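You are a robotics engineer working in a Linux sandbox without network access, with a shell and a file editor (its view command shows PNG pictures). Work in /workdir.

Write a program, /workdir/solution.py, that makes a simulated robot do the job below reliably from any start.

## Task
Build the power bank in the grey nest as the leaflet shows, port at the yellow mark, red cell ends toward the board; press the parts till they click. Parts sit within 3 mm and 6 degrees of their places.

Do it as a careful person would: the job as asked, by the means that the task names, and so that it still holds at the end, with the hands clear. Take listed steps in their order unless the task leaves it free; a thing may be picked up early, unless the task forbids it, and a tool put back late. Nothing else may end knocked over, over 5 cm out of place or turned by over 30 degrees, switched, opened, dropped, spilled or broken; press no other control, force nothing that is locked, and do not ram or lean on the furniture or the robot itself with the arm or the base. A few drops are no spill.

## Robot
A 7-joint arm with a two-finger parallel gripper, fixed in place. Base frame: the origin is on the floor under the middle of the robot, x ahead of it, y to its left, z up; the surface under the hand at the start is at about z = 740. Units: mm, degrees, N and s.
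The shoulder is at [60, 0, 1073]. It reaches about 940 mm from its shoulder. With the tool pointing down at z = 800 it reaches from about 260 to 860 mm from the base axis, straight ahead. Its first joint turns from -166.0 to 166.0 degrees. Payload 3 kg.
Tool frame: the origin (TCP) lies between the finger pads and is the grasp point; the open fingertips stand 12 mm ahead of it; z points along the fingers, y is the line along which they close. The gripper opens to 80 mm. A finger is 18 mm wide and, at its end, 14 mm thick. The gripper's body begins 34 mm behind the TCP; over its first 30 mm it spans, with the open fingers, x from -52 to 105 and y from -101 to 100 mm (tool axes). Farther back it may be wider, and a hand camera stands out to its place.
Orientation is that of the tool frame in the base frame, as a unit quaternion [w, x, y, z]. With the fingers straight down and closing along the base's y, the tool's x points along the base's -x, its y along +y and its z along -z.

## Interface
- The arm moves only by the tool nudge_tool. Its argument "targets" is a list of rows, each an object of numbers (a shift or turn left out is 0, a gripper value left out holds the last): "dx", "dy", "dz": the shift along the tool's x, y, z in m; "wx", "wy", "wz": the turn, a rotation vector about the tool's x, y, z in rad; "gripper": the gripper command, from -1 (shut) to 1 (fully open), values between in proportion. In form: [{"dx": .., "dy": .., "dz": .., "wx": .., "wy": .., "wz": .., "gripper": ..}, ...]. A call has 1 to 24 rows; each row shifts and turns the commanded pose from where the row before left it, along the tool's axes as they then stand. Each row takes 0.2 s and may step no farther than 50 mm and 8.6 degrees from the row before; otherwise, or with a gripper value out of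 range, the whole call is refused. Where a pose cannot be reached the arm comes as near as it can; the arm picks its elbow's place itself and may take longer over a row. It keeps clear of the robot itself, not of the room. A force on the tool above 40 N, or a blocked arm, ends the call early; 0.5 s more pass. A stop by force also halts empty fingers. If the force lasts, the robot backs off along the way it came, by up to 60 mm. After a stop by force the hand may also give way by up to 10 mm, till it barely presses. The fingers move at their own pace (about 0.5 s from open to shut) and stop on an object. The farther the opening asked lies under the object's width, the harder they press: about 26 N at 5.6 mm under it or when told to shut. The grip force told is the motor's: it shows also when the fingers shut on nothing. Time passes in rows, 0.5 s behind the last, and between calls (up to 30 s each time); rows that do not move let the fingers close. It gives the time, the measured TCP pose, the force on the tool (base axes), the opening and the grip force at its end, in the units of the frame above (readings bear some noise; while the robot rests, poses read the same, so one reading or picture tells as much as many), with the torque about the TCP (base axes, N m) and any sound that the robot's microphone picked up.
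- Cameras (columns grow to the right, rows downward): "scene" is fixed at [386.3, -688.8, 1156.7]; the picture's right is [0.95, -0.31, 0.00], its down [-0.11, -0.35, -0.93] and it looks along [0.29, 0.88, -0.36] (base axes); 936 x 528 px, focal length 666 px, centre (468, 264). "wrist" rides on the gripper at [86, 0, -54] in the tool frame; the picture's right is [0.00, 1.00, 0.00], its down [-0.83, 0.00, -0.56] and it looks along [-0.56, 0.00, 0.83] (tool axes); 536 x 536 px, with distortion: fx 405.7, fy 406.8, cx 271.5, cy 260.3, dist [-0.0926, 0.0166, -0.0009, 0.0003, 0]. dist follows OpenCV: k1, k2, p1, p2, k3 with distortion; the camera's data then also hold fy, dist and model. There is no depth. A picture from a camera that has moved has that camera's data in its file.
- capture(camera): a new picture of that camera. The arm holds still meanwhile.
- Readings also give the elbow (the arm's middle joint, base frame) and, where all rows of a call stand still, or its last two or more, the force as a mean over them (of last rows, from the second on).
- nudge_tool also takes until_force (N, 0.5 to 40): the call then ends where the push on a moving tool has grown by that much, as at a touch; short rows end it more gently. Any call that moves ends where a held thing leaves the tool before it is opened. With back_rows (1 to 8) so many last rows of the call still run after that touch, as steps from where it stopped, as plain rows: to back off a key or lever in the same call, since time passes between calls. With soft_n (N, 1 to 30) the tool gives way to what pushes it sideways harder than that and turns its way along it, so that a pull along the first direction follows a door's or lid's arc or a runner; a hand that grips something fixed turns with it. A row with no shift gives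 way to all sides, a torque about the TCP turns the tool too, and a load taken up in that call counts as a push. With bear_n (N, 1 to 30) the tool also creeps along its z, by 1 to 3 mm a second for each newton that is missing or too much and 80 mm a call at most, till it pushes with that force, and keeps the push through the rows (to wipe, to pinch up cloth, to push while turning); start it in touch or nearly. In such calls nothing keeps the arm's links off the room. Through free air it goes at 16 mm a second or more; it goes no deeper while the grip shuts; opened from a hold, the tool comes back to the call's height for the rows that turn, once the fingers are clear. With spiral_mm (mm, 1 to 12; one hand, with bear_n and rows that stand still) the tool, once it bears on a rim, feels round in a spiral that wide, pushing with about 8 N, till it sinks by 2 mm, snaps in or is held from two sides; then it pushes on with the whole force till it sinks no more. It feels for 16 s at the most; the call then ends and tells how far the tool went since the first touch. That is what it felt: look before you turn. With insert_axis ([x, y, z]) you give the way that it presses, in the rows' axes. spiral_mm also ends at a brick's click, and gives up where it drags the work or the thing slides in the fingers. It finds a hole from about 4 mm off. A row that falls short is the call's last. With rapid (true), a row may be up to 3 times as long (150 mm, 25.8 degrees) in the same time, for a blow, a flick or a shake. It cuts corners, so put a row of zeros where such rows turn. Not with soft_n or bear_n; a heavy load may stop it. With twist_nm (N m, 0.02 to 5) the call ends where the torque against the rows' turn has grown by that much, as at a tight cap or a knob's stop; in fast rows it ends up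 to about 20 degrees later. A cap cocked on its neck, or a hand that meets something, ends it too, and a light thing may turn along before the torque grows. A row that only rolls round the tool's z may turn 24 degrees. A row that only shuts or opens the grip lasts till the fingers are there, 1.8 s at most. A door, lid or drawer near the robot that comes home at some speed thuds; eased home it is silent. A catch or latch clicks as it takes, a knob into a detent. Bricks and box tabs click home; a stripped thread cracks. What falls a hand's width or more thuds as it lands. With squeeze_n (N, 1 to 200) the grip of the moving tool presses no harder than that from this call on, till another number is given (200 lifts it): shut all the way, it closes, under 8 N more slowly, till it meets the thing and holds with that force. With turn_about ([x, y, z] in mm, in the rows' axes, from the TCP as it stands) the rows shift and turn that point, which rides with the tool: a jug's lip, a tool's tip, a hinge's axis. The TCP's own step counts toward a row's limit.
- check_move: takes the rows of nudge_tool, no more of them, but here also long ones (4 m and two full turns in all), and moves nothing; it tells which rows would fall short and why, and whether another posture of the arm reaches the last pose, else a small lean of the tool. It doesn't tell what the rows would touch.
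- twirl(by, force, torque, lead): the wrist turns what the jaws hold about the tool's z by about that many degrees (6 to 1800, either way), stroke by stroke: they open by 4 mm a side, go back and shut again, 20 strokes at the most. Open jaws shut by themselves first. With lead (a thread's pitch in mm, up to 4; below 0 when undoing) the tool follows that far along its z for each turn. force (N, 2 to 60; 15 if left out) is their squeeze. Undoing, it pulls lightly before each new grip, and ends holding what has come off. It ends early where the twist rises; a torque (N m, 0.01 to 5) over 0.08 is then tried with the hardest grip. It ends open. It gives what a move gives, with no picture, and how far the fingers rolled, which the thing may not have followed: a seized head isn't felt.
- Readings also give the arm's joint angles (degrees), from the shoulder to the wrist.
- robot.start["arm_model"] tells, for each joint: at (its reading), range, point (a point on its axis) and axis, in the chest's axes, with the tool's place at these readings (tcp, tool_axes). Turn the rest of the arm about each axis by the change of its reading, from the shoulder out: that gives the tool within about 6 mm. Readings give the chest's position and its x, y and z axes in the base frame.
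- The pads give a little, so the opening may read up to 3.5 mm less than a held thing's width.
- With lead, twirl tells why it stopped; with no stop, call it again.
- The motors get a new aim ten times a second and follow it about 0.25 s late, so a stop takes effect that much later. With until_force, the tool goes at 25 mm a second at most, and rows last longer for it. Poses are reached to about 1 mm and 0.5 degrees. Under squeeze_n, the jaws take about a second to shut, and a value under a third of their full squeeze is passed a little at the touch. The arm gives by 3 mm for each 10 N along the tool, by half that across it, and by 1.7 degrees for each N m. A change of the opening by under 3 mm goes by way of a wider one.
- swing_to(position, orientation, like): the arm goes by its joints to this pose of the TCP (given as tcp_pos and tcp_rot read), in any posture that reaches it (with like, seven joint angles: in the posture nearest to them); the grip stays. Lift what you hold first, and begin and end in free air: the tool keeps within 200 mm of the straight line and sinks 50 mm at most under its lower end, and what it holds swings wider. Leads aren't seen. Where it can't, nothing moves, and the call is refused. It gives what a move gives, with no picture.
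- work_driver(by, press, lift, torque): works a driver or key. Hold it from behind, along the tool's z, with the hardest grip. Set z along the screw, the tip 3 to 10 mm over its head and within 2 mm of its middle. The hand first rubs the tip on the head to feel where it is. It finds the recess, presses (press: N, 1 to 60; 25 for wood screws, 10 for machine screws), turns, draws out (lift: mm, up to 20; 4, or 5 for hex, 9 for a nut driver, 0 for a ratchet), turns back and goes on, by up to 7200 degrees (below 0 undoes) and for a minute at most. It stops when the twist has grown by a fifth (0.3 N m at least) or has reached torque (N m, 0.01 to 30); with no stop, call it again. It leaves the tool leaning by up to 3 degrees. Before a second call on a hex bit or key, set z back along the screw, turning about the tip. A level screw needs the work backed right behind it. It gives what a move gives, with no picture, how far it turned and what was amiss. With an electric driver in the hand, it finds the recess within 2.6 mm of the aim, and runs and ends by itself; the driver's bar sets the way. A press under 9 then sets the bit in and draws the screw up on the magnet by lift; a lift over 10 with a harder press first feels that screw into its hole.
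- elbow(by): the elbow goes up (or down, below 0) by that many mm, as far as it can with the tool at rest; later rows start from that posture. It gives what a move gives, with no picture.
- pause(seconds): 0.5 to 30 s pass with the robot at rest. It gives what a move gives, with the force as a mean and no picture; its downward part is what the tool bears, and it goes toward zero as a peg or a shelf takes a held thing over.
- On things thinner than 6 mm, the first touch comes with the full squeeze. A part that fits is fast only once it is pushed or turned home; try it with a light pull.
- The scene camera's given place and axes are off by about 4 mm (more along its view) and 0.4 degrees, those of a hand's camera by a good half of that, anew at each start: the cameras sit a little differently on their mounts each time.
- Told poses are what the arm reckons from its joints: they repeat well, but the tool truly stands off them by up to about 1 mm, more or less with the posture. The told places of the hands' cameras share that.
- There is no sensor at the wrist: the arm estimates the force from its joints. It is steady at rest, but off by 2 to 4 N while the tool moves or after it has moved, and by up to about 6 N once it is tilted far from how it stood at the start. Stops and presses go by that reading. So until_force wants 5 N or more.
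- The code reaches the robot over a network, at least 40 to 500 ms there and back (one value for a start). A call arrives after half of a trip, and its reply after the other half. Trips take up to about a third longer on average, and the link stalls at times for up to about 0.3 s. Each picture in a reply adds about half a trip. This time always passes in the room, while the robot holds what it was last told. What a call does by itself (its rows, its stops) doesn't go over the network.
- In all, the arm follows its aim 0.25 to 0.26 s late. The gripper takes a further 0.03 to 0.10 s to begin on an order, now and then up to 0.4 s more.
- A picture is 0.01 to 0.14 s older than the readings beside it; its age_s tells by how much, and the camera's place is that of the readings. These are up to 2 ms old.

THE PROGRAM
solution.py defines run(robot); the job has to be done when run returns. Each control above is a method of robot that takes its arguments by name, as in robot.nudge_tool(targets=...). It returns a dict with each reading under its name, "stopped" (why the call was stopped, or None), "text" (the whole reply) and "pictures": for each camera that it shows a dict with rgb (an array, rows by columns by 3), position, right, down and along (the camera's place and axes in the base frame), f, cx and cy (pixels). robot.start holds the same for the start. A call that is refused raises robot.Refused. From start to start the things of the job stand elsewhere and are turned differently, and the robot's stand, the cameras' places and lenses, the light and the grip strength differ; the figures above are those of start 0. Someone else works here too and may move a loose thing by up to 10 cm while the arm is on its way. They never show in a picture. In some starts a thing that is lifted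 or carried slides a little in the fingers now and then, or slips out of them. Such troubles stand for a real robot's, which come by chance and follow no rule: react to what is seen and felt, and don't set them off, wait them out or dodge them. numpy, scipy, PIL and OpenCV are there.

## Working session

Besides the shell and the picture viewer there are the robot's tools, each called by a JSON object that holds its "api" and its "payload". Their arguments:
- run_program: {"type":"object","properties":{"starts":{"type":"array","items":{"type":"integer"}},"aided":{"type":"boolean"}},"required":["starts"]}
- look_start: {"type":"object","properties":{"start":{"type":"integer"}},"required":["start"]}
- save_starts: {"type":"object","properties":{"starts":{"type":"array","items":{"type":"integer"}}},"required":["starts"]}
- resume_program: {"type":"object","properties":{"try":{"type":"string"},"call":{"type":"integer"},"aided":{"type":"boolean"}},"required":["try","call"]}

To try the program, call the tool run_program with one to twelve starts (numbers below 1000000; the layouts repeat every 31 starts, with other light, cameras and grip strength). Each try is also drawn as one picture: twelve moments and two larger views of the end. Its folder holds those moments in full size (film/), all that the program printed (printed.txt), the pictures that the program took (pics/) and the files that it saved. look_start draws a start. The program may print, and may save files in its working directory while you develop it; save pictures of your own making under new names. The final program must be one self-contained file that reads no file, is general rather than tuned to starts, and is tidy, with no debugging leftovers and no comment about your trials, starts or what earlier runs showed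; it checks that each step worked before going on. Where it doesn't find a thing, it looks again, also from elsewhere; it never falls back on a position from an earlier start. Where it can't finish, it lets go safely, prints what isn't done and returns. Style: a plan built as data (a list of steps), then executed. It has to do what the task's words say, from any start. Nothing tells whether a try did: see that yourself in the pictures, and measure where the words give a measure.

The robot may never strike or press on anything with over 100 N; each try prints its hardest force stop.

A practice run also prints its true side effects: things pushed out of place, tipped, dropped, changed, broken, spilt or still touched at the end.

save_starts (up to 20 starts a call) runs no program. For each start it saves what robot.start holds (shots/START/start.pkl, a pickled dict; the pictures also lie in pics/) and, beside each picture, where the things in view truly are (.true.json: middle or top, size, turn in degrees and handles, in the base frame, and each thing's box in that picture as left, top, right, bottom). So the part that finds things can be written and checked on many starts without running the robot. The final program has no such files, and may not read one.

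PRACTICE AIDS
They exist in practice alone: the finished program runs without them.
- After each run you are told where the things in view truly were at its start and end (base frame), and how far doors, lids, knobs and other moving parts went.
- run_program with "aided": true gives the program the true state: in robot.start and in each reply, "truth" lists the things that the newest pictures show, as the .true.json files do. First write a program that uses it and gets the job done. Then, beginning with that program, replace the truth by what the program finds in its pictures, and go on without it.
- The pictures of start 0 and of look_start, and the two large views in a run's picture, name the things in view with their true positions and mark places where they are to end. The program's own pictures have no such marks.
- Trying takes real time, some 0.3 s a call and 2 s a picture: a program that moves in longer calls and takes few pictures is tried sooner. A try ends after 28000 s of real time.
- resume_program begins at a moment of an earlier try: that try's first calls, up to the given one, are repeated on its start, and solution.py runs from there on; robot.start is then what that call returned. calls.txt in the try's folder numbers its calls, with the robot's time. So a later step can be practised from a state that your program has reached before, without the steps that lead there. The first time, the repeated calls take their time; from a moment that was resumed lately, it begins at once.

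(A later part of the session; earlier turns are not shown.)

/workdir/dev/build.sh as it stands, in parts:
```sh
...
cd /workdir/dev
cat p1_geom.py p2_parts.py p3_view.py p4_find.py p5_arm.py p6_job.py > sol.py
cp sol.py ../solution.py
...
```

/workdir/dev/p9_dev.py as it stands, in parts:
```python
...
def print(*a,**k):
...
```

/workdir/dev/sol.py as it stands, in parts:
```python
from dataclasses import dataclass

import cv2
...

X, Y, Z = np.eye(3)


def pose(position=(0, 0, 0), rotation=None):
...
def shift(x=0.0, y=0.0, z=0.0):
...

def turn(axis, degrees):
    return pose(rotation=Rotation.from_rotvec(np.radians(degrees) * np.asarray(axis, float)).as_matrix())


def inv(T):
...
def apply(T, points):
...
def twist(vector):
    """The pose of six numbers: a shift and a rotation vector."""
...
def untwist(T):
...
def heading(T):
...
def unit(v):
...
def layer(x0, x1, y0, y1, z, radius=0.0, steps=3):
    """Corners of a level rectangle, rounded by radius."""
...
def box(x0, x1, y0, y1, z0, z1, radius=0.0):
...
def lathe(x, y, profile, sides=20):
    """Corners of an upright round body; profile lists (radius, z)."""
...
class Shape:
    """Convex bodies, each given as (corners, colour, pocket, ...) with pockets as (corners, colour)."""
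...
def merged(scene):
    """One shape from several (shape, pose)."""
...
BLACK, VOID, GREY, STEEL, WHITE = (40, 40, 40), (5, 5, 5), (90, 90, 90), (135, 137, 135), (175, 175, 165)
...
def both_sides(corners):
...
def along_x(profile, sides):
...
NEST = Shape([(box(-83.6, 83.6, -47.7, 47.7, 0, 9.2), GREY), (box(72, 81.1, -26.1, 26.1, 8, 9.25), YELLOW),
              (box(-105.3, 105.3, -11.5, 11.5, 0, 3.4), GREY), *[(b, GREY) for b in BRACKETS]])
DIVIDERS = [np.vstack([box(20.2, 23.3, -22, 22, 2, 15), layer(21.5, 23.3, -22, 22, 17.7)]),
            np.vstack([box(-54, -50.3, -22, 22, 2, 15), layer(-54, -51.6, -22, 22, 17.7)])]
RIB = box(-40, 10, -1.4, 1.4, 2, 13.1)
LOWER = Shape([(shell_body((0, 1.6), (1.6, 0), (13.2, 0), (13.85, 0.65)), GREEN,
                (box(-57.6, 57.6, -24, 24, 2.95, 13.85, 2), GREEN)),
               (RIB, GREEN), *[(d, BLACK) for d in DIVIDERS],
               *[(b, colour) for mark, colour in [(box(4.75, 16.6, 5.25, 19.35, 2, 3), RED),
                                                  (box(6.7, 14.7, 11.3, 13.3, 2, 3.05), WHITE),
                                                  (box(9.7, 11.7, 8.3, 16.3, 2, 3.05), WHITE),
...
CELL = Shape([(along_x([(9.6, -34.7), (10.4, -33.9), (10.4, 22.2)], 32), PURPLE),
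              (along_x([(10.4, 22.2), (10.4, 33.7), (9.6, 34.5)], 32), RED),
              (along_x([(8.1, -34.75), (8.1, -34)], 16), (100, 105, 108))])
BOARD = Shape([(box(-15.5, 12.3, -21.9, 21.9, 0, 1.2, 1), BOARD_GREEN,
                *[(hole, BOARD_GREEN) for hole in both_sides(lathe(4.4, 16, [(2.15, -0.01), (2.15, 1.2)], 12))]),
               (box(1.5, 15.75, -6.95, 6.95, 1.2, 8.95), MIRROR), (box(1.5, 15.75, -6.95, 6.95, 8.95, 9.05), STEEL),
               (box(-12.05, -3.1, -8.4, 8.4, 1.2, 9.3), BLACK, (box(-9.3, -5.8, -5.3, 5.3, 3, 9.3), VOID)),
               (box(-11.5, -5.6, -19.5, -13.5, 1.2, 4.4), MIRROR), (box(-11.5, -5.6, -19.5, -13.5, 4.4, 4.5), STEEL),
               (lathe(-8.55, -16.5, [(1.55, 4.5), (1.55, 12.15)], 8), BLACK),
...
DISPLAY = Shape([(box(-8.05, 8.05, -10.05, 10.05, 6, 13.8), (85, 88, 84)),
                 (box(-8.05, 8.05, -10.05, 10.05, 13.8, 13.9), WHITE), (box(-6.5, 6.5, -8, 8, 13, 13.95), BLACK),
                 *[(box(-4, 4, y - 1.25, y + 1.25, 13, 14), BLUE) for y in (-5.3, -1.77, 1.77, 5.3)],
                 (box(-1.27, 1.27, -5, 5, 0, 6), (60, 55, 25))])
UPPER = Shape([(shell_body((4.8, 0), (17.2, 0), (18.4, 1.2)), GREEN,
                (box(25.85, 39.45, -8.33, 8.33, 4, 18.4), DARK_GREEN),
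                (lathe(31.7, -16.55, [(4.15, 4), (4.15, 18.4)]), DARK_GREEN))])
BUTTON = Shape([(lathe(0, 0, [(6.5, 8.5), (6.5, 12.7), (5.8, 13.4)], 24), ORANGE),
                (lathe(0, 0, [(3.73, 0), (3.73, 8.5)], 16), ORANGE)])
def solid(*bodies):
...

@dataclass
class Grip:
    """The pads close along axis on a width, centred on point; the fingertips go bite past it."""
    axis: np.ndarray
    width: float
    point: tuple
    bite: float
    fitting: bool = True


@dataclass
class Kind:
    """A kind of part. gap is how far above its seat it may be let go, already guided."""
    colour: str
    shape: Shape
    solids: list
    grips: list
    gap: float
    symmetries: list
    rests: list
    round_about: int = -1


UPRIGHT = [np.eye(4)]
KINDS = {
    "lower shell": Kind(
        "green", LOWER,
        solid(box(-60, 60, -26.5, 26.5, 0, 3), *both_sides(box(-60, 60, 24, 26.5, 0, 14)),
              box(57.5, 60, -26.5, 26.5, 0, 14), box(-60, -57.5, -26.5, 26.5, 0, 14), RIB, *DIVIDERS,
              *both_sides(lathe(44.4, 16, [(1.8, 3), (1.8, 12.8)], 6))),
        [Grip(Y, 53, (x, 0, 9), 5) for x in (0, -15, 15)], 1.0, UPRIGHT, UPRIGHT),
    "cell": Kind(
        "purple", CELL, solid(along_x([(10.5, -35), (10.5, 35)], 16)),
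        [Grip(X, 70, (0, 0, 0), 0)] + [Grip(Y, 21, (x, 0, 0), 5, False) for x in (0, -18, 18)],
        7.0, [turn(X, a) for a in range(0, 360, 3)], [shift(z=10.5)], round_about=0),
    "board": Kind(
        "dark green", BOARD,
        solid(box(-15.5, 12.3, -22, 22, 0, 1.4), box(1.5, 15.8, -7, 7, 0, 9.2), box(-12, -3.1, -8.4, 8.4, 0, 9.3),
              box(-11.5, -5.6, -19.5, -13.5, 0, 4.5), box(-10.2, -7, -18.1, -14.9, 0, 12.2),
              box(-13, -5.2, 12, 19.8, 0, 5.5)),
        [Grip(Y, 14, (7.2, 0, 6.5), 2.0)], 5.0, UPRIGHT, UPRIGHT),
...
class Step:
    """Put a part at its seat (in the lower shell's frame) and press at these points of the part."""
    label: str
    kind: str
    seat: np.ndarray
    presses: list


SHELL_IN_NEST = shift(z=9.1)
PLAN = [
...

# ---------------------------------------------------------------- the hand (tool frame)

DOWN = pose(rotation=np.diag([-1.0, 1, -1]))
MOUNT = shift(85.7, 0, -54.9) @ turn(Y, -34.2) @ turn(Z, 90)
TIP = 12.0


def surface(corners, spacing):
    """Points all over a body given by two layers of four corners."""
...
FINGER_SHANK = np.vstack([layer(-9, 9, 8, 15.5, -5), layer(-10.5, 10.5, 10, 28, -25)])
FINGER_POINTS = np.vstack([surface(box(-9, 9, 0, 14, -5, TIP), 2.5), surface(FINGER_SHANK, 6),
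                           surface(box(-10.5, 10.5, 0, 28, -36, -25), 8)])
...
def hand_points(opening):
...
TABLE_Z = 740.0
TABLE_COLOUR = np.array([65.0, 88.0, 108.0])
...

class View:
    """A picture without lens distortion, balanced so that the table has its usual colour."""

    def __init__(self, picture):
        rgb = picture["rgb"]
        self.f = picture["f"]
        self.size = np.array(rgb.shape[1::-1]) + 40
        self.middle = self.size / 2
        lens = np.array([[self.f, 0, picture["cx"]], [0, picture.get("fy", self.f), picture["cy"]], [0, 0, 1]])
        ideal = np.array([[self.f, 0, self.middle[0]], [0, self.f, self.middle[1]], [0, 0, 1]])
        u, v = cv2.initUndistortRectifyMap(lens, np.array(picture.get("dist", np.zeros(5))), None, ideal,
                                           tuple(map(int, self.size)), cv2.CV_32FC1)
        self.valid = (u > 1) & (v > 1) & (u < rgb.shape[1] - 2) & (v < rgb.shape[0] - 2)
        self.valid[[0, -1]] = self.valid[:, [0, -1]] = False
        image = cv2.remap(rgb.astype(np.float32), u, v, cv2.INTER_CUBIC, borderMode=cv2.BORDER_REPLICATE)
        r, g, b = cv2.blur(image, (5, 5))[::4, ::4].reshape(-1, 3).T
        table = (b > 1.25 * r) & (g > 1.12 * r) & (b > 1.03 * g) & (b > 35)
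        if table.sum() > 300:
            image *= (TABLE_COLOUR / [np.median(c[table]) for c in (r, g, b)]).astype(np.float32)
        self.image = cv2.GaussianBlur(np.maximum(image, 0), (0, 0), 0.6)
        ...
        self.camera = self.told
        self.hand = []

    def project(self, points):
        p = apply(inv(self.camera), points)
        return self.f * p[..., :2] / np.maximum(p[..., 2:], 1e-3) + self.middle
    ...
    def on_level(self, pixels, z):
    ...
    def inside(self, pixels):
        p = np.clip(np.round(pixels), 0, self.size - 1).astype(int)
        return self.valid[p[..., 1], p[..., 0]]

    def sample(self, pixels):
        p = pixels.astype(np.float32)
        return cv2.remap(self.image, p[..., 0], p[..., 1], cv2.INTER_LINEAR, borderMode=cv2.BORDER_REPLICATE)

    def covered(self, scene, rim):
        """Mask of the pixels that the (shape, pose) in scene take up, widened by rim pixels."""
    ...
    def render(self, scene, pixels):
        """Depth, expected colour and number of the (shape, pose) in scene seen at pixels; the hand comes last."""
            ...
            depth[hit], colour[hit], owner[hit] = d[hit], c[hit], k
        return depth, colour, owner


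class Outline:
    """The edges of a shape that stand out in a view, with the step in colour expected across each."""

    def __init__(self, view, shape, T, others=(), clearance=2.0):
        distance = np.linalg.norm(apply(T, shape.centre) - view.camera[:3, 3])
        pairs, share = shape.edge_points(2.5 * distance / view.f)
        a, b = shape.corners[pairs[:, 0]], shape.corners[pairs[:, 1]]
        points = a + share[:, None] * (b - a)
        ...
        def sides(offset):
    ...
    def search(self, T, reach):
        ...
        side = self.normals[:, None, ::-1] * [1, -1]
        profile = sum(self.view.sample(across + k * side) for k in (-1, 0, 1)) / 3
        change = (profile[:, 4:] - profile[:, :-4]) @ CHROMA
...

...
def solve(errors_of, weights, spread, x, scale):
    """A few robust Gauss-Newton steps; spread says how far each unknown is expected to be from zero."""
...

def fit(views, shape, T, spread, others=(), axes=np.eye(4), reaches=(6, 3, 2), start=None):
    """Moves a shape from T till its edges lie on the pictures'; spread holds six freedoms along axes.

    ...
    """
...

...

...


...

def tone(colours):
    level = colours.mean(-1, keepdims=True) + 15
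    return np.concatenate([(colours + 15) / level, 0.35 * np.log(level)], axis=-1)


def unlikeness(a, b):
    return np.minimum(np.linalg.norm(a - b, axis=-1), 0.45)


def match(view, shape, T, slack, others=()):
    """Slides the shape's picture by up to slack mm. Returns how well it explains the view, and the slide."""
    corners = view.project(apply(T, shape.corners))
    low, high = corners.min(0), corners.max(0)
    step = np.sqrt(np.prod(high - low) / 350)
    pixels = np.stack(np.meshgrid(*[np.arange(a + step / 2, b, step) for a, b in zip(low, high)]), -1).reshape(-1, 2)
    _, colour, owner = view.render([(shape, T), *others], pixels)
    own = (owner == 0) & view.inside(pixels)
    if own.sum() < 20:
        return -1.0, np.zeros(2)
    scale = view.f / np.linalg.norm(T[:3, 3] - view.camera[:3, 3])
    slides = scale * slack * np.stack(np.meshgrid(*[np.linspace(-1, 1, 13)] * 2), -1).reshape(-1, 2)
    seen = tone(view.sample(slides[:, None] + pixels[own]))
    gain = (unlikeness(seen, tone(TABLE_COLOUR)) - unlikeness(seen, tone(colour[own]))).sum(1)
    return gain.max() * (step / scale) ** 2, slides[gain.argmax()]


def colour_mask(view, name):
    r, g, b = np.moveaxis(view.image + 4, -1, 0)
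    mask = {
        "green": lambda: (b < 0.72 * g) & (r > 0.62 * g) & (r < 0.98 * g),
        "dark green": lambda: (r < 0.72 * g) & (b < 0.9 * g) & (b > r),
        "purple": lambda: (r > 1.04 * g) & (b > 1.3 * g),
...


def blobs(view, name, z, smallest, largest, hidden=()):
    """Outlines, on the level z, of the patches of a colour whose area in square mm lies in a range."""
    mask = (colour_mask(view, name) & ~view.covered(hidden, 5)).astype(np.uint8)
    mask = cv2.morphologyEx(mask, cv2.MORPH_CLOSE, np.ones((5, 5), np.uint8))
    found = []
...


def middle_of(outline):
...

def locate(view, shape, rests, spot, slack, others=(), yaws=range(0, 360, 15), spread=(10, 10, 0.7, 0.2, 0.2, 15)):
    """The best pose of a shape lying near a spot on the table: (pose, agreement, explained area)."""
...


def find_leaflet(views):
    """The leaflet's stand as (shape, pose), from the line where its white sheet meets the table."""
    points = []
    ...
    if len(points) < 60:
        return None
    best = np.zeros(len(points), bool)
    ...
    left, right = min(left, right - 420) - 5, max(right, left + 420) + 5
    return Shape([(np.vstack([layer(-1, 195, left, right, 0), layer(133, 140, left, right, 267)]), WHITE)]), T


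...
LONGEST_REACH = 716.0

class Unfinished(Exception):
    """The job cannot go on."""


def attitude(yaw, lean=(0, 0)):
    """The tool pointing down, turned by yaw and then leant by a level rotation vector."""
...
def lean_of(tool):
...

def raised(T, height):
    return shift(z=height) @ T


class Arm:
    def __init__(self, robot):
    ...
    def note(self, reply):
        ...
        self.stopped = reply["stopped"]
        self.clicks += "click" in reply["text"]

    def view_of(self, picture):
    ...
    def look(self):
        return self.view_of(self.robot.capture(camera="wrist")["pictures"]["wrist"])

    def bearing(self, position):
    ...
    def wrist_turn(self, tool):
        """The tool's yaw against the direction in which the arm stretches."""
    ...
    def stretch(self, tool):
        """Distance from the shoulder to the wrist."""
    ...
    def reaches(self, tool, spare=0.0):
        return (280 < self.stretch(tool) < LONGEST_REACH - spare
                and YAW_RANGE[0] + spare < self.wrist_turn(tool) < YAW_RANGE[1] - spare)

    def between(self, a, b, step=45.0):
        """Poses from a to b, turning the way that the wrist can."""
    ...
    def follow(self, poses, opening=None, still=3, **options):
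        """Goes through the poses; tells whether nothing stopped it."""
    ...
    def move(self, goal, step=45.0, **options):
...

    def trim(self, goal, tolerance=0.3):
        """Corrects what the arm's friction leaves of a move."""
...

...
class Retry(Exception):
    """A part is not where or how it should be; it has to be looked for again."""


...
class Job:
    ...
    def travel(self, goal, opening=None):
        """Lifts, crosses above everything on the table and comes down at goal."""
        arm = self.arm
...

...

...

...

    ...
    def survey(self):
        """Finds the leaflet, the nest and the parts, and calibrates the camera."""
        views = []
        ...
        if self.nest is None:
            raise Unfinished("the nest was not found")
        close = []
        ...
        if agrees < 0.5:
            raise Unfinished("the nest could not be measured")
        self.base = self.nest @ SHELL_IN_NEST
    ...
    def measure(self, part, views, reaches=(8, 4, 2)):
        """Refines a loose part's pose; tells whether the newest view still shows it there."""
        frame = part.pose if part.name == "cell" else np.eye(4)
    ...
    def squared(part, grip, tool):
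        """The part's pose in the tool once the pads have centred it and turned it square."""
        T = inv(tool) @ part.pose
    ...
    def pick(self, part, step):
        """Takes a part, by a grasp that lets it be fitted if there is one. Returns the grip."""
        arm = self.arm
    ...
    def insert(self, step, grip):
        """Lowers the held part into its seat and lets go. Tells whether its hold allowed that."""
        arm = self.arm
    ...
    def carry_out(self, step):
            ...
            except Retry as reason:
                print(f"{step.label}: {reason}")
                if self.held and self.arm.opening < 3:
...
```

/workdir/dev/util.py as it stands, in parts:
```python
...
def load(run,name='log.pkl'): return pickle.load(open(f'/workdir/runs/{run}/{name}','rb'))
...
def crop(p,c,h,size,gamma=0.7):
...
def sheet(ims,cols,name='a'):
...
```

```bash
cd /workdir; grep -v PIC runs/019_start0/log.txt | cut -c1-230 | head -50; cat runs/019_start0/printed.txt | head
```

```text
{'stopped': None, 'text': 'would fall short: row 8 (row 8: joint 5 at its end (1 is at the shoulder); short by 40.0 mm and 7.0 degrees; no clear posture reaches the last pose from here; it does with the tool turned by [-9.0, 0.0, 
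420 0 (0, -55) True 319 would fall short: row 8 (row 8: joint 5 at its end (1 is at the shoulder); short by 40.0 mm and 7.0 degrees; no clear posture reaches the last pose from here; it does with the tool turned by [-9.0, 0.
{'stopped': None, 'text': 'every row is in reach', 'every row is in reach': '', 'truth': [{'name': 'lower shell', 'centre': [603.0, 339.0, 749.0], 'size': [120.0, 53.0, 18.0], 'yaw': -137.0, 'tilt': 0, 'foot_top_z': [740.0, 758.0]
420 0 (0, 55) True 550 every row is in reach
420 0 (55, 0) True 400 every row is in reach
420 0 (-55, 0) True 399 every row is in reach
420 0 (0, 35) True 473 every row is in reach
420 90 (0, -55) True 319 would fall short: row 7 (row 7: joint 5 at its end (1 is at the shoulder); short by 40.0 mm and 12.0 degrees; no clear posture reaches the last pose from here; it does with the tool turned by [0.0, -1
420 90 (0, 55) True 550 every row is in reach
420 90 (55, 0) True 400 every row is in reach
420 90 (-55, 0) True 399 every row is in reach
420 90 (0, 35) True 473 every row is in reach
420 180 (0, -55) True 319 would fall short: row 6 (row 6: joint 5 at its end (1 is at the shoulder); short by 40.0 mm and 23.0 degrees; no clear posture reaches the last pose from here; it does with the tool turned by [9.0, 0.
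420 180 (0, 55) True 550 every row is in reach
420 180 (55, 0) True 400 every row is in reach
420 180 (-55, 0) True 399 every row is in reach
420 180 (0, 35) True 473 every row is in reach
560 0 (0, -55) True 423 would fall short: row 9 (row 9: joint 5 at its end (1 is at the shoulder); short by 16.0 mm and 2.0 degrees; no clear posture reaches the last pose from here; it does with the tool turned by [-9.0, 0.
560 0 (0, 55) True 688 every row is in reach
560 0 (55, 0) True 524 every row is in reach
560 0 (-55, 0) True 524 every row is in reach
560 0 (0, 35) True 612 every row is in reach
560 90 (0, -55) True 423 would fall short: row 7 (row 7: joint 5 at its end (1 is at the shoulder); short by 14.0 mm and 4.0 degrees; no clear posture reaches the last pose from here; it does with the tool turned by [-6.0, -1
560 90 (0, 55) True 688 every row is in reach
560 90 (55, 0) True 524 every row is in reach
560 90 (-55, 0) True 524 every row is in reach
560 90 (0, 35) True 612 every row is in reach
560 180 (0, -55) True 423 would fall short: row 6 (row 6: joint 5 at its end (1 is at the shoulder); short by 14.0 mm and 7.0 degrees; no clear posture reaches the last pose from here; it does with the tool turned by [9.0, 0.0
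560 180 (0, 55) True 688 every row is in reach
560 180 (55, 0) True 524 every row is in reach
560 180 (-55, 0) True 524 every row is in reach
560 180 (0, 35) True 612 every row is in reach
700 0 (0, -55) True 542 every row is in reach
700 0 (0, 55) False 826 would fall short: row 10, 11 (row 10: the arm is stretched; short by 44.0 mm and 5.0 degrees; no clear posture reaches the last pose from here)
700 0 (55, 0) True 654 every row is in reach
700 0 (-55, 0) True 654 every row is in reach
700 0 (0, 35) False 751 would fall short: row 11 (row 11: the arm is stretched; short by 29.0 mm and 2.0 degrees; no clear posture reaches the last pose from here; it does with the tool turned by [17.0, -21.0, -12.0] degrees
700 90 (0, -55) True 542 every row is in reach
700 90 (0, 55) False 826 would fall short: row 6, 7 (row 6: the arm is stretched; short by 11.0 mm and 2.0 degrees; no clear posture reaches the last pose from here)
700 90 (55, 0) True 654 every row is in reach
700 90 (-55, 0) True 654 every row is in reach
700 90 (0, 35) False 751 would fall short: row 8 (row 8: the arm is stretched; short by 28.0 mm and 6.0 degrees; no clear posture reaches the last pose from here; it does with the tool turned by [0.0, -30.0, 0.0] degrees abou
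700 180 (0, -55) True 542 every row is in reach
700 180 (0, 55) False 826 would fall short: row 5, 6 (row 5: the arm is stretched; short by 7.0 mm and 2.0 degrees; no clear posture reaches the last pose from here)
700 180 (55, 0) True 654 every row is in reach
700 180 (-55, 0) True 654 every row is in reach
700 180 (0, 35) False 751 would fall short: row 7 (row 7: the arm is stretched; short by 28.0 mm and 10.0 degrees; no clear posture reaches the last pose from here; it does with the tool turned by [17.0, -21.0, -12.0] degrees 
```

```bash
cd /workdir/dev; python3 - <<'E'
import json,glob
for s in range(31):
    for f in glob.glob(f'/workdir/shots/{s}/pics/*scene.true.json'):
        T=json.load(open(f))['things']
        for t in T:
            if 'cell' in t['name'] and (t['tilt'] or 'rest' in t['name']): print(s,t['name'],t['centre'],t['yaw'],t['tilt'],t['foot_top_z'],t['size'])
E
python3 - <<'E'
import sys; sys.path.insert(0,'/workdir/dev')
from util import *
P,L=load('016_start0','dev.pkl')
ims=[cv2.resize(crop(P[n][0],(268,268),268,536,0.8),(536,536)) for n in (2,3,8)]
sheet(ims,3)
E
```

```text
2 battery cell [711.0, 224.0, 752.0] -132.0 9 [739.0, 766.0] [70.0, 21.0, 21.0]
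4 battery cell [767.0, 378.0, 754.0] -61.0 3 [743.0, 766.0] [70.0, 21.0, 21.0]
5 battery cell [692.0, 334.0, 751.0] 130.0 73 [737.0, 764.0] [70.0, 21.0, 21.0]
6 battery cell [853.0, 240.0, 750.0] -123.0 79 [738.0, 763.0] [70.0, 21.0, 21.0]
7 battery cell [807.0, 472.0, 751.0] 114.0 172 [739.0, 762.0] [70.0, 21.0, 21.0]
9 battery cell [752.0, 13.0, 754.0] -78.0 3 [743.0, 766.0] [70.0, 21.0, 21.0]
12 battery cell [764.0, 204.0, 750.0] -27.0 128 [736.0, 765.0] [70.0, 21.0, 21.0]
12 cell rest [790.0, 271.0, 743.0] -65.0 0 [740.0, 747.0] [50.0, 84.0, 7.0]
16 battery cell [676.0, 393.0, 754.0] -122.0 3 [743.0, 766.0] [70.0, 21.0, 21.0]
16 battery cell [714.0, 369.0, 754.0] -122.0 3 [743.0, 766.0] [70.0, 21.0, 21.0]
20 battery cell [878.0, 258.0, 751.0] 100.0 173 [739.0, 762.0] [70.0, 21.0, 21.0]
20 cell rest [741.0, 220.0, 743.0] -79.0 0 [740.0, 747.0] [50.0, 84.0, 7.0]
26 battery cell [587.0, 341.0, 751.0] -103.0 118 [736.0, 765.0] [70.0, 21.0, 21.0]
26 cell rest [738.0, 300.0, 743.0] -86.0 0 [740.0, 747.0] [50.0, 84.0, 7.0]
27 battery cell [812.0, 265.0, 754.0] -63.0 3 [743.0, 766.0] [70.0, 21.0, 21.0]
30 battery cell [854.0, 308.0, 751.0] -104.0 38 [736.0, 765.0] [70.0, 21.0, 21.0]
```

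View /workdir/dev/a.png

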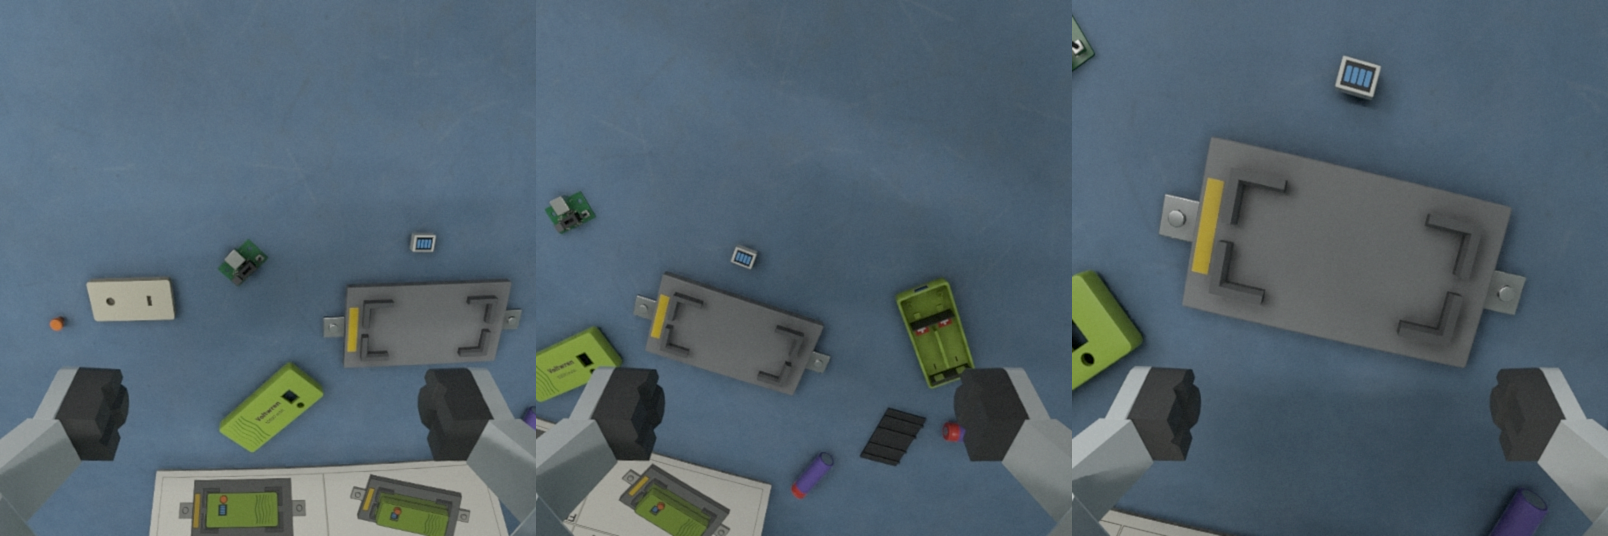

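```bash
cd /workdir/dev; mkdir -p old2; cp p*.py old2/
python3 - <<'E'
import re
s=open('p2_parts.py').read()
a=s.index('@dataclass\nclass Grip'); b=s.index('# ---------------------------------------------------------------- the hand')
new='''@dataclass
class Grip:
    """The pads close along axis on a width, centred on point; the fingertips go bite past it."""
    axis: np.ndarray
    width: float
    point: tuple
    bite: float
    cost: float = 0.0
    fitting: bool = True


@dataclass(eq=False)
class Kind:
    """A kind of part."""
    name: str
    colour: str
    patch: tuple                    # range of the area that shows its colour, in square mm
    shape: Shape
    solids: list                    # what the fingers must keep off
    grips: list
    gap: float                      # how far above its seat it is already guided
    tumble: float                   # how far it may be tilted after a fall
    symmetries: tuple = (LEVEL,)
    rests: tuple = (LEVEL,)         # how it can lie on the table, the handiest first
    round_about: int = -1           # number of the axis about which it is round

    def __post_init__(self):
        corners = np.vstack([body.corners for body in self.solids])
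        self.rests = [raised(R, -apply(R, corners)[:, 2].min()) for R in self.rests]
        self.size = np.linalg.norm(self.shape.high - self.shape.low)


KINDS = {kind.name: kind for kind in [
    Kind("lower shell", "green", (900, 14000), LOWER,
         solid(box(-60, 60, -26.5, 26.5, 0, 3), *both_sides(box(-60, 60, 24, 26.5, 0, 14)),
               box(57.5, 60, -26.5, 26.5, 0, 14), box(-60, -57.5, -26.5, 26.5, 0, 14), RIB, *DIVIDERS,
               *both_sides(lathe(44.4, 16, [(1.8, 3), (1.8, 12.8)], 6))),
         [Grip(Y, 53, (x, 0, 9), 5, abs(x) / 3, abs(x) < 20) for x in (0, -15, 15, -32, 32)], gap=1.0, tumble=28),
    Kind("upper shell", "green", (900, 14000), UPPER, solid(box(-60, 60, -26.5, 26.5, 0, 18.4)),
         [Grip(Y, 53, (x, 0, 12), 5, abs(x) / 3, abs(x) < 20) for x in (0, -15, 15, -32, 32)], gap=1.0, tumble=28),
    Kind("cell", "purple", (250, 3500), CELL, solid(along_x([(10.5, -35), (10.5, 35)], 16)),
         [Grip(X, 70, (0, 0, 0), 0), Grip(X, 70, (0, 0, 0), -4, 30),
          *[Grip(Y, 21, (x, 0, 0), bite, 40 + abs(x) - 3 * bite, False) for x in (0, -18, 18) for bite in (5, 2)]],
         gap=7.0, tumble=40, symmetries=[turn(X, a) for a in range(0, 360, 3)], round_about=0),
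    Kind("board", "dark green", (120, 2500), BOARD,
         solid(box(-15.5, 12.3, -22, 22, 0, 1.4), box(1.5, 15.8, -7, 7, 0, 9.2), box(-12, -3.1, -8.4, 8.4, 0, 9.3),
               box(-11.5, -5.6, -19.5, -13.5, 0, 4.5), box(-10.2, -7, -18.1, -14.9, 0, 12.2),
               box(-13, -5.2, 12, 19.8, 0, 5.5)),
         [Grip(Y, 14, (7.2, 0, 6.5), 2.0), Grip(X, 27.8, (1.9, 0, 6), 3.0, 30, False),
          Grip(Y, 44, (-1, 0, 0.7), 2.5, 40, False)], gap=5.0, tumble=55),
    Kind("display", "light blue", (50, 900), DISPLAY, solid(box(-8, 8, -10, 10, 6, 14), box(-1.3, 1.3, -5, 5, 0, 6)),
         [Grip(Y, 20, (0, 0, 11), 2), Grip(X, 16, (0, 0, 11), 2, 20, False)],
         gap=3.0, tumble=180, symmetries=(LEVEL, turn(Z, 180)),
         rests=(LEVEL, turn(Y, 42), turn(X, 50), turn(Y, 90), turn(X, 90), turn(X, 180))),
    Kind("button", "orange", (40, 600), BUTTON,
         solid(lathe(0, 0, [(6.5, 8.5), (6.5, 13.5)], 12), lathe(0, 0, [(3.8, 0), (3.8, 8.5)], 8)),
         [Grip(turn(Z, a)[:3, 1], 13, (0, 0, 11), 1.8) for a in range(0, 180, 15)],
         gap=4.0, tumble=180, symmetries=[turn(Z, a) for a in range(0, 360, 15)],
         rests=(LEVEL, turn(Y, 72), turn(Y, 90), turn(Y, 180)), round_about=2),
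]}

# ---------------------------------------------------------------- the plan


@dataclass
class Step:
    """Put a part into a free one of seats (in the lower shell's frame) and press it home.

    presses lists (point of the part, mm of overtravel); later ones are made only if the earlier did not do it.
    """
    label: str
    kind: Kind
    seats: list
    presses: list
    clicks: bool = True


SHELL_IN_NEST = shift(z=9.1)
CELL_SEATS = [shift(-15.05, y, 13.3) for y in (12.4, -12.4)]
CELL_PRESSES = [((0, 0, 10.5), 12), ((-15, 0, 10.5), 16), ((15, 0, 10.5), 16)]
PLAN = [
    Step("lower shell into the nest", KINDS["lower shell"], [LEVEL],
         [((-15, 0, 13.1), 7), ((-5, 0, 13.1), 12)], clicks=False),
    Step("first cell", KINDS["cell"], CELL_SEATS, CELL_PRESSES),
    Step("second cell", KINDS["cell"], CELL_SEATS, CELL_PRESSES),
    Step("circuit board", KINDS["board"], [shift(40.1, 0, 6)], [((6, 0, 9.1), 9), ((6, 0, 9.1), 14)], clicks=False),
    Step("display module", KINDS["display"], [shift(32.55, 0, 9.3)], [((1, 0, 14), 11), ((1, 0, 14), 16)]),
    Step("upper shell", KINDS["upper shell"], [shift(0, 0, 9.9)],
         [((0, 0, 18.4), 13), ((0, 0, 18.4), 17), ((-30, 0, 18.4), 17), ((12, 0, 18.4), 17)]),
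    Step("push button", KINDS["button"], [shift(31.7, -16.55, 19.7)], [((0, 0, 13.4), 11), ((0, 0, 13.4), 16)]),
]

'''
s=s[:a]+new+s[b:]
s=s.replace("surface(box(-9, 9, 0, 14, -5, TIP), 2.5)","surface(box(-9, 9, 0, 14.8, -5, TIP), 2.5)")
open('p2_parts.py','w').write(s)

s=open('p1_geom.py').read()
s=s.replace("X, Y, Z = np.eye(3)\n","X, Y, Z = np.eye(3)\nLEVEL = np.eye(4)\n")
s=s.replace('''def turn(axis, degrees):''','''def raised(T, height):
    return shift(z=height) @ T


def turn(axis, degrees):''')
s='''"""Builds the power bank in the nest.

The wrist camera finds the nest and the parts by fitting edge models to its pictures. Each step of PLAN picks a
part, measures it in the hand, lowers it into its seat, looks at it there and presses it home. A part that has
been moved, has slipped or sits wrongly is looked for and taken again.
"""
'''+s
open('p1_geom.py','w').write(s)

s=open('p3_view.py').read()
s=s.replace('''class View:
''','''def tone(colours):
    level = colours.mean(-1, keepdims=True) + 15
    return np.concatenate([(colours + 15) / level, 0.35 * np.log(level)], axis=-1)


def unlikeness(a, b):
    return np.minimum(np.linalg.norm(tone(a) - tone(b), axis=-1), 0.45)


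class View:
''')
s=s.replace('''        self.hand = []

''','''        self.hand = []
        self.surprise = unlikeness(self.image, TABLE_COLOUR).astype(np.float32)

''')
s=s.replace('''    def sample(self, pixels):
        p = pixels.astype(np.float32)
        return cv2.remap(self.image, p[..., 0], p[..., 1], cv2.INTER_LINEAR, borderMode=cv2.BORDER_REPLICATE)
''','')
s=s.replace('''        return self.valid[p[..., 1], p[..., 0]]

''','''        return self.valid[p[..., 1], p[..., 0]]
''')
s=s.replace('''def tone(colours):''','''def sample(image, pixels):
    p = pixels.astype(np.float32)
    return cv2.remap(image, p[..., 0], p[..., 1], cv2.INTER_LINEAR, borderMode=cv2.BORDER_REPLICATE)


def tone(colours):''')
s=s.replace("self.view.sample(across + k * side)","sample(self.view.image, across + k * side)")
s=s.replace('''        return depth, colour, owner

''','''        return depth, colour, owner

    def expect(self, scene):
        """Notes how unlike the known scene each pixel is."""
        grid = np.stack(np.meshgrid(*[np.arange(0.5, n, 2) for n in self.size]), -1)
        colour = self.render(scene, grid.reshape(-1, 2))[1].reshape(*grid.shape[:2], 3)
        backdrop = cv2.resize(colour, tuple(map(int, self.size)), interpolation=cv2.INTER_LINEAR)
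        self.surprise = unlikeness(self.image, backdrop).astype(np.float32)

''',1)
open('p3_view.py','w').write(s)

s=open('p4_find.py').read()
a=s.index('def tone(colours)'); b=s.index('def colour_mask')
s=s[:a]+'''def match(view, shape, T, slack, others=()):
    """Slides the shape's picture by up to slack mm.

    Returns how much of the view it explains that the known scene does not, and where its centre then appears.
    """
    centre = apply(T, shape.centre)
    corners = view.project(apply(T, shape.corners))
    low, high = corners.min(0), corners.max(0)
    step = np.sqrt(np.prod(high - low) / 350)
    pixels = np.stack(np.meshgrid(*[np.arange(a + step / 2, b, step) for a, b in zip(low, high)]), -1).reshape(-1, 2)
    _, colour, owner = view.render([(shape, T), *others], pixels)
    own = (owner == 0) & view.inside(pixels)
    if own.sum() < 20:
        return -1.0, centre
    scale = view.f / np.linalg.norm(centre - view.camera[:3, 3])
    slides = scale * slack * np.stack(np.meshgrid(*[np.linspace(-1, 1, 13)] * 2), -1).reshape(-1, 2)
    slid = slides[:, None] + pixels[own]
    gain = (sample(view.surprise, slid) - unlikeness(sample(view.image, slid), colour[own])).sum(1)
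    return gain.max() * (step / scale) ** 2, view.on_level(view.project(centre) + slides[gain.argmax()], centre[2])[0]


'''+s[b:]
s=s.replace('''    mask = (colour_mask(view, name) & ~view.covered(hidden, 5)).astype(np.uint8)
''','''    mask = (colour_mask(view, name) & (cv2.erode(view.surprise, np.ones((3, 3))) > 0.14)
            & ~view.covered(hidden, 5)).astype(np.uint8)
''')
a=s.index('def locate('); b=s.index('def find_leaflet')
s=s[:a]+'''def spots_of(view, kind, hidden):
    """Where the view shows a kind's colour that the known scene does not explain."""
    z = TABLE_Z + 10
    return [np.array([*middle_of(outline), z]) for outline in blobs(view, kind.colour, z, *kind.patch, hidden)]


def crossing(views, points):
    """Where the lines of sight through points come nearest to each other."""
    A = 0.005 * np.outer(Z, Z)
    b = A @ points[0]
    for view, point in zip(views, points):
        sight = unit(point - view.camera[:3, 3])
        across = np.eye(3) - np.outer(sight, sight)
        A, b = A + across, b + across @ point
    return np.linalg.solve(A, b)


def distinct(kind, attitudes, spacing):
    """A choice of the attitudes that differ by spacing degrees, as far as a part of this kind can tell."""
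    turns = Rotation.from_matrix(np.array(attitudes)[:, :3, :3])
    same = Rotation.from_matrix(np.array(kind.symmetries)[:, :3, :3])
    quaternions, free, chosen = turns.as_quat(), np.ones(len(attitudes), bool), []
    while free.any():
        k = free.argmax()
        chosen.append(attitudes[k])
        free &= np.abs(quaternions @ (turns[k] * same).as_quat().T).max(1) < np.cos(np.radians(spacing) / 2)
    return chosen


def lying(kind, rests):
    return distinct(kind, [turn(Z, yaw) @ rest for rest in rests for yaw in range(0, 360, 15)], 12)


def fallen(kind):
    turns = Rotation.random(20000, random_state=0).as_matrix()
    turns = turns[np.argsort(-turns[:, 2, 2])]
    return distinct(kind, [pose(rotation=R) for R in turns if R[2, 2] >= np.cos(np.radians(kind.tumble))],
                    9 + 480 / kind.size)


@dataclass(eq=False)
class Part:
    """A loose part; flat tells that it lies on the bare table."""
    kind: Kind
    pose: np.ndarray
    flat: bool = True

    @property
    def centre(self):
        return apply(self.pose, self.kind.shape.centre)


def fit_part(views, kind, T, spread, others, axes=LEVEL, **options):
    """fit() for a part: a round one is kept from spinning about its own axis."""
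    found, agrees = fit(views, kind.shape, T, spread, others, axes, **options)
    if kind.round_about >= 0:
        axis = np.eye(3)[kind.round_about]
        found = found @ turn(axis, -untwist(inv(T) @ found)[3:] @ axis)
    return found, agrees


def locate(views, kind, middle, attitudes, flat, others):
    """The best of some attitudes for a part near a middle point: (part, share of edges seen, merit)."""
    shape, tried = kind.shape, []
    for attitude in attitudes:
        centre = apply(attitude, shape.centre)
        T = pose([*middle[:2], TABLE_Z + centre[2] if flat else middle[2]] - centre) @ attitude
        gains, points = zip(*[match(view, shape, T, 4 + kind.size / 10) for view in views])
        found = np.mean(points, axis=0) if flat else crossing(views, points)
        tried.append((sum(gains), pose(found - apply(T, shape.centre)) @ T))
    tried.sort(key=lambda t: -t[0])
    spread = (10, 10, 0.6, 0.2, 0.2, 15) if flat else (10, 10, 10, 15, 15, 15)
    results = [(None, 0.0, 0.0)]
    for gain, T in tried[:4 * len(views)]:
        if gain > 0.5 * tried[0][0]:
            T, agrees = fit_part(views, kind, T, spread, others, reaches=(8, 8, 5, 3, 2)[flat:])
            merit = agrees * sum(match(view, shape, T, 0.3, others)[0] for view in views)
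            results.append((Part(kind, T, flat), agrees, merit))
    return max(results, key=lambda r: r[2])


def find_nest(views, hidden):
    best, most = None, 0.0
    for view in views:
        for outline in blobs(view, "yellow", TABLE_Z + 9, 200, 900, hidden):
            _, _, axes = np.linalg.svd(outline - outline.mean(0), full_matrices=False)
            for flip in (0, 180):
                T = (shift(*middle_of(outline), TABLE_Z) @ turn(Z, flip + np.degrees(np.arctan2(*axes[1, ::-1])))
                     @ shift(-76.5))
                T, agrees = fit([view], NEST, T, (10, 10, 3, 0.2, 0.2, 10), reaches=(12, 8, 5, 3, 2))
                merit = agrees * match(view, NEST, T, 0.3)[0]
                if agrees > 0.5 and merit > most:
                    best, most = T, merit
    return None if best is None else shift(*best[:2, 3], TABLE_Z) @ turn(Z, heading(best))


'''+s[b:]
s=s.replace("axes=np.eye(4), reaches","axes=LEVEL, reaches")
s=s.replace('''    """The leaflet's stand as (shape, pose), from the line where its white sheet meets the table."""''','''    """The leaflet's stand as a list of one (shape, pose) or none, from where its white sheet meets the table."""''')
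a=s.index('def find_leaflet')
s=s[:a]+s[a:].replace('return None','return []').replace("return Shape([(np.vstack([layer(-1, 195, left, right, 0), layer(133, 140, left, right, 267)]), WHITE)]), T","return [(Shape([(np.vstack([layer(-1, 195, left, right, 0), layer(133, 140, left, right, 267)]), WHITE)]), T)]")
open('p4_find.py','w').write(s)

s=open('p5_arm.py').read()
s=s.replace('''def raised(T, height):
    return shift(z=height) @ T


''','')
s=s.replace('''class Unfinished(Exception):
    """The job cannot go on."""


''','')
s=s.replace('''        self.clicks += "click" in reply["text"]
''','''        self.listen(reply)

    def listen(self, reply):
        self.clicks += any(sound in str(reply.get("heard")) for sound in ("snap", "click"))
''')
s=s.replace('''        return self.view_of(self.robot.capture(camera="wrist")["pictures"]["wrist"])
''','''        reply = self.robot.capture(camera="wrist")
        self.listen(reply)
        return self.view_of(reply["pictures"]["wrist"])
''')
s=s.replace('''        return (280 < self.stretch(tool) < LONGEST_REACH - spare
''','''        outward = unit((tool[:3, 3] - self.shoulder) * [1, 1, 0])
        return (280 < self.stretch(tool) < LONGEST_REACH - spare and tool[:3, 2] @ outward > -0.64
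''')
a=s.index('    def trim(')
s=s[:a]+'''    def trim(self, goal, tolerance):
        """Corrects what the arm's friction leaves of a move, in damped steps."""
        for _ in range(5):
            error = untwist(inv(self.tool @ shift(z=TIP)) @ goal @ shift(z=TIP))
            level = (self.tool[:3, :3] @ error[:3]) * [1, 1, 0.4]
            if np.linalg.norm(level) < tolerance and np.abs(error[3:]).max() < 0.5:
                break
            share = 0.6 if np.linalg.norm(error[:3]) < 2 else 1.0
            if not self.move(self.tool @ twist(share * untwist(inv(self.tool) @ goal)), still=2):
                return False
        return True

    def grip(self, opening):
        self.follow([], opening, still=4)


'''
open('p5_arm.py','w').write(s)
E
cat > p6_bench.py <<'E'
# ---------------------------------------------------------------- what is known of the table

def distance(points, obstacles):
    """Least distance of points from the (bodies, pose) in obstacles."""
    least = np.inf
    for bodies, T in obstacles:
        local = apply(inv(T), points)
        for body in bodies:
            near = local[((local - body.centre) ** 2).sum(1) < (body.radius + 15) ** 2]
            if len(near):
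                least = min(least, (near @ body.planes[:, :3].T + body.planes[:, 3]).max(1).min())
    return least


def as_obstacles(scene):
    return [([body for body, _ in shape.bodies], T) for shape, T in scene]


class Bench:
    def __init__(self):
        self.home = self.nest = None    # the nest as first measured, and as the arm finds it now
        self.base = None                # the frame of the lower shell in the nest
        self.leaflet, self.clutter, self.views = [], [], []
        self.loose, self.fitted = [], []    # parts; and (kind, seat, height above the seat)

    def parts(self, without=None):
        return ([(kind, raised(self.base @ seat, height)) for kind, seat, height in self.fitted]
                + [(part.kind, part.pose) for part in self.loose if part is not without])

    def scenery(self, without=None):
        return [(NEST, self.nest)] + [(kind.shape, T) for kind, T in self.parts(without)]

    def obstacles(self, without=None):
        return [(kind.solids, T) for kind, T in self.parts(without)] + as_obstacles([(NEST, self.nest)]) + self.clutter

    def roof(self):
        """The height above which the hand and its load can cross the table."""
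        return max([TABLE_Z + 34] + [apply(T, kind.shape.corners)[:, 2].max() + 7 for kind, T in self.parts()])

    def clear_of_leaflet(self, points):
        return distance(points, as_obstacles(self.leaflet)) > 6

    def free_seats(self, step):
        return [seat for seat in step.seats if not any(seat is taken for _, taken, _ in self.fitted)]

    def seat_of(self, part, step):
        """The seat in which a part stands ready to be pressed, or None."""
        for seat in self.free_seats(step):
            for S in part.kind.symmetries:
                error = untwist(inv(self.base @ seat) @ part.pose @ S)
                if np.linalg.norm(error[:2]) < 2.5 and error[2] < step.proud + 2.5 and np.linalg.norm(error[3:]) < 10:
                    return seat
        return None

    def bare(self, points):
        """Tells whether points of the table have been seen empty and nothing is known to lie there now."""
        seen = np.zeros(len(points), bool)
        for view, table in self.views:
            pixels = np.clip(np.round(view.project(points)), 0, view.size - 1).astype(int)
            seen |= table[pixels[:, 1], pixels[:, 0]]
        return seen.mean() > 0.97 and distance(points + 3 * Z, self.obstacles()) > 2.5

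    def take_stock(self, views):
        """Notes the loose parts, the bare table and the low holders in views from afar."""
        self.views = [(view, colour_mask(view, "table")) for view in views]
        for colour in dict.fromkeys(kind.colour for kind in KINDS.values()):
            kinds = [kind for kind in KINDS.values() if kind.colour == colour]
            for view in views:
                for spot in spots_of(view, kinds[0], self.scenery() + self.leaflet):
                    part, agrees, _ = max((locate([view], kind, spot, lying(kind, kind.rests[:1]), True, self.scenery())
                                           for kind in kinds), key=lambda found: found[2])
                    if agrees > 0.55 and all(np.linalg.norm(p.centre - part.centre) > 15 for p in self.loose):
                        self.loose.append(part)
        for view in views:
            for colour, height in (("white", 9.0), ("black", 7.0)):
                for outline in blobs(view, colour, TABLE_Z + height, 700, 7000, self.scenery() + self.leaflet):
                    hull = cv2.convexHull(outline)[:, 0]
                    corners = np.vstack([np.c_[hull, np.full(len(hull), TABLE_Z + z)] for z in (0, height)])
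                    self.clutter.append((solid(corners), LEVEL))

    def measure(self, part, prior, views, reaches):
        """Refines a loose part's pose; tells whether the newest view still shows it there."""
        kind, others = part.kind, self.scenery(part)
        spread = (5, 5, 0.6, 0.3, 0.3, 8) if part.flat and kind.name != "cell" else (5, 5, 2, 3, 3, 8)
        T, agrees = fit_part(views, kind, prior, spread, others, reaches=reaches, start=part.pose)
        if len(views) > 1:
            agrees = fit(views[-1:], kind.shape, T, [0.2] * 6, others, reaches=(2,))[1]
        if agrees > 0.45:
            part.pose = T
        return agrees > 0.45

    def measure_build(self, view, held):
        """Corrects the nest for the arm's present posture, and the shell for its play in the nest."""
        parts = [(kind.shape, T) for kind, T in self.parts()[:len(self.fitted)]]
        T, agrees = fit([view], NEST, self.home, (1.5, 1.5, 0.5, 0.2, 0.2, 0.5), parts + held,
                        reaches=(5, 3, 2), start=self.nest)
        whole = merged([(shape, inv(self.base) @ T) for shape, T in parts]) if parts else None
        if agrees > 0.4:
            self.base, self.nest = T @ inv(self.nest) @ self.base, T
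        if whole:
            T, agrees = fit([view], whole, self.nest @ SHELL_IN_NEST, (0.6, 0.6, 0.2, 0.1, 0.1, 0.4),
                            [(NEST, self.nest)] + held, reaches=(4, 3, 2), start=self.base)
            if agrees > 0.4:
                self.base = T


# ---------------------------------------------------------------- choosing poses for the hand

@dataclass
class Grasp:
    grip: Grip
    tool: np.ndarray    # in the part's frame
    opening: float      # on the way in

    def in_hand(self):
        """The part's pose in the tool once the pads have centred it and turned it square."""
        T = inv(self.tool)
        point, axis = apply(T, self.grip.point), T[:3, :3] @ self.grip.axis
        swing = np.cross(axis * np.sign(axis[1]), Y)
        return pose(point * [1, 0, 1]) @ twist([0, 0, 0, *np.degrees(swing)]) @ pose(-point) @ T


class Planner:
    def __init__(self, arm, bench):
        self.arm, self.bench = arm, bench

    def viewpoints(self, point, range_, turns=(0, 45, -45, 90, -90, 170), tilts=(0, -15, 12, -30)):
        """Free poses from which the camera sees a point in the middle of its picture."""
        points = hand_points(80)
        for extra, tilt, angle in product((0, 40, 90, 160), tilts, turns):
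            R = turn(Z, self.arm.bearing(point) + angle) @ turn(Y, -tilt) @ DOWN
            tool = pose(point - apply(R @ MOUNT, Z * (range_ + extra))) @ R
            hand = apply(tool, points)
            if self.arm.reaches(tool, 10) and hand[:, 2].min() > TABLE_Z + 45 and self.bench.clear_of_leaflet(hand):
                yield tool

    def grasps(self, part):
        """Ways to take a part, the plainest first."""
        kind, options = part.kind, []
        pitches = np.radians(np.arange(-52, 53, 4))
        for grip in kind.grips:
            point, axis = apply(part.pose, grip.point), part.pose[:3, :3] @ grip.axis
            if kind.round_about == 0 and grip.axis[0] == 0:
                axis = unit(np.cross(Z, part.pose[:3, 0]))
                grip = replace(grip, axis=part.pose[:3, :3].T @ axis)
            if abs(axis[2]) > 0.7:
                continue
            for across in (axis, -axis):
                down = unit(across * across[2] - Z)
                level = pose(point, np.c_[np.cross(across, down), across, down])
                approach = np.c_[np.sin(pitches), 0 * pitches, np.cos(pitches)] @ (inv(part.pose) @ level)[:3, :3].T
                askew = np.abs(np.arcsin(approach[:, 0])) if kind.round_about == 0 else np.arccos(-approach[:, 2] * 0.9999)
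                costs = (np.degrees(0.4 * np.abs(pitches) + 0.6 * askew) + grip.cost + 60 * abs(axis[2])
                         + abs(self.arm.wrist_turn(level) - 45) / 60)
                options += [(cost + 2.5 * abs(roll), grip, level, pitch, roll)
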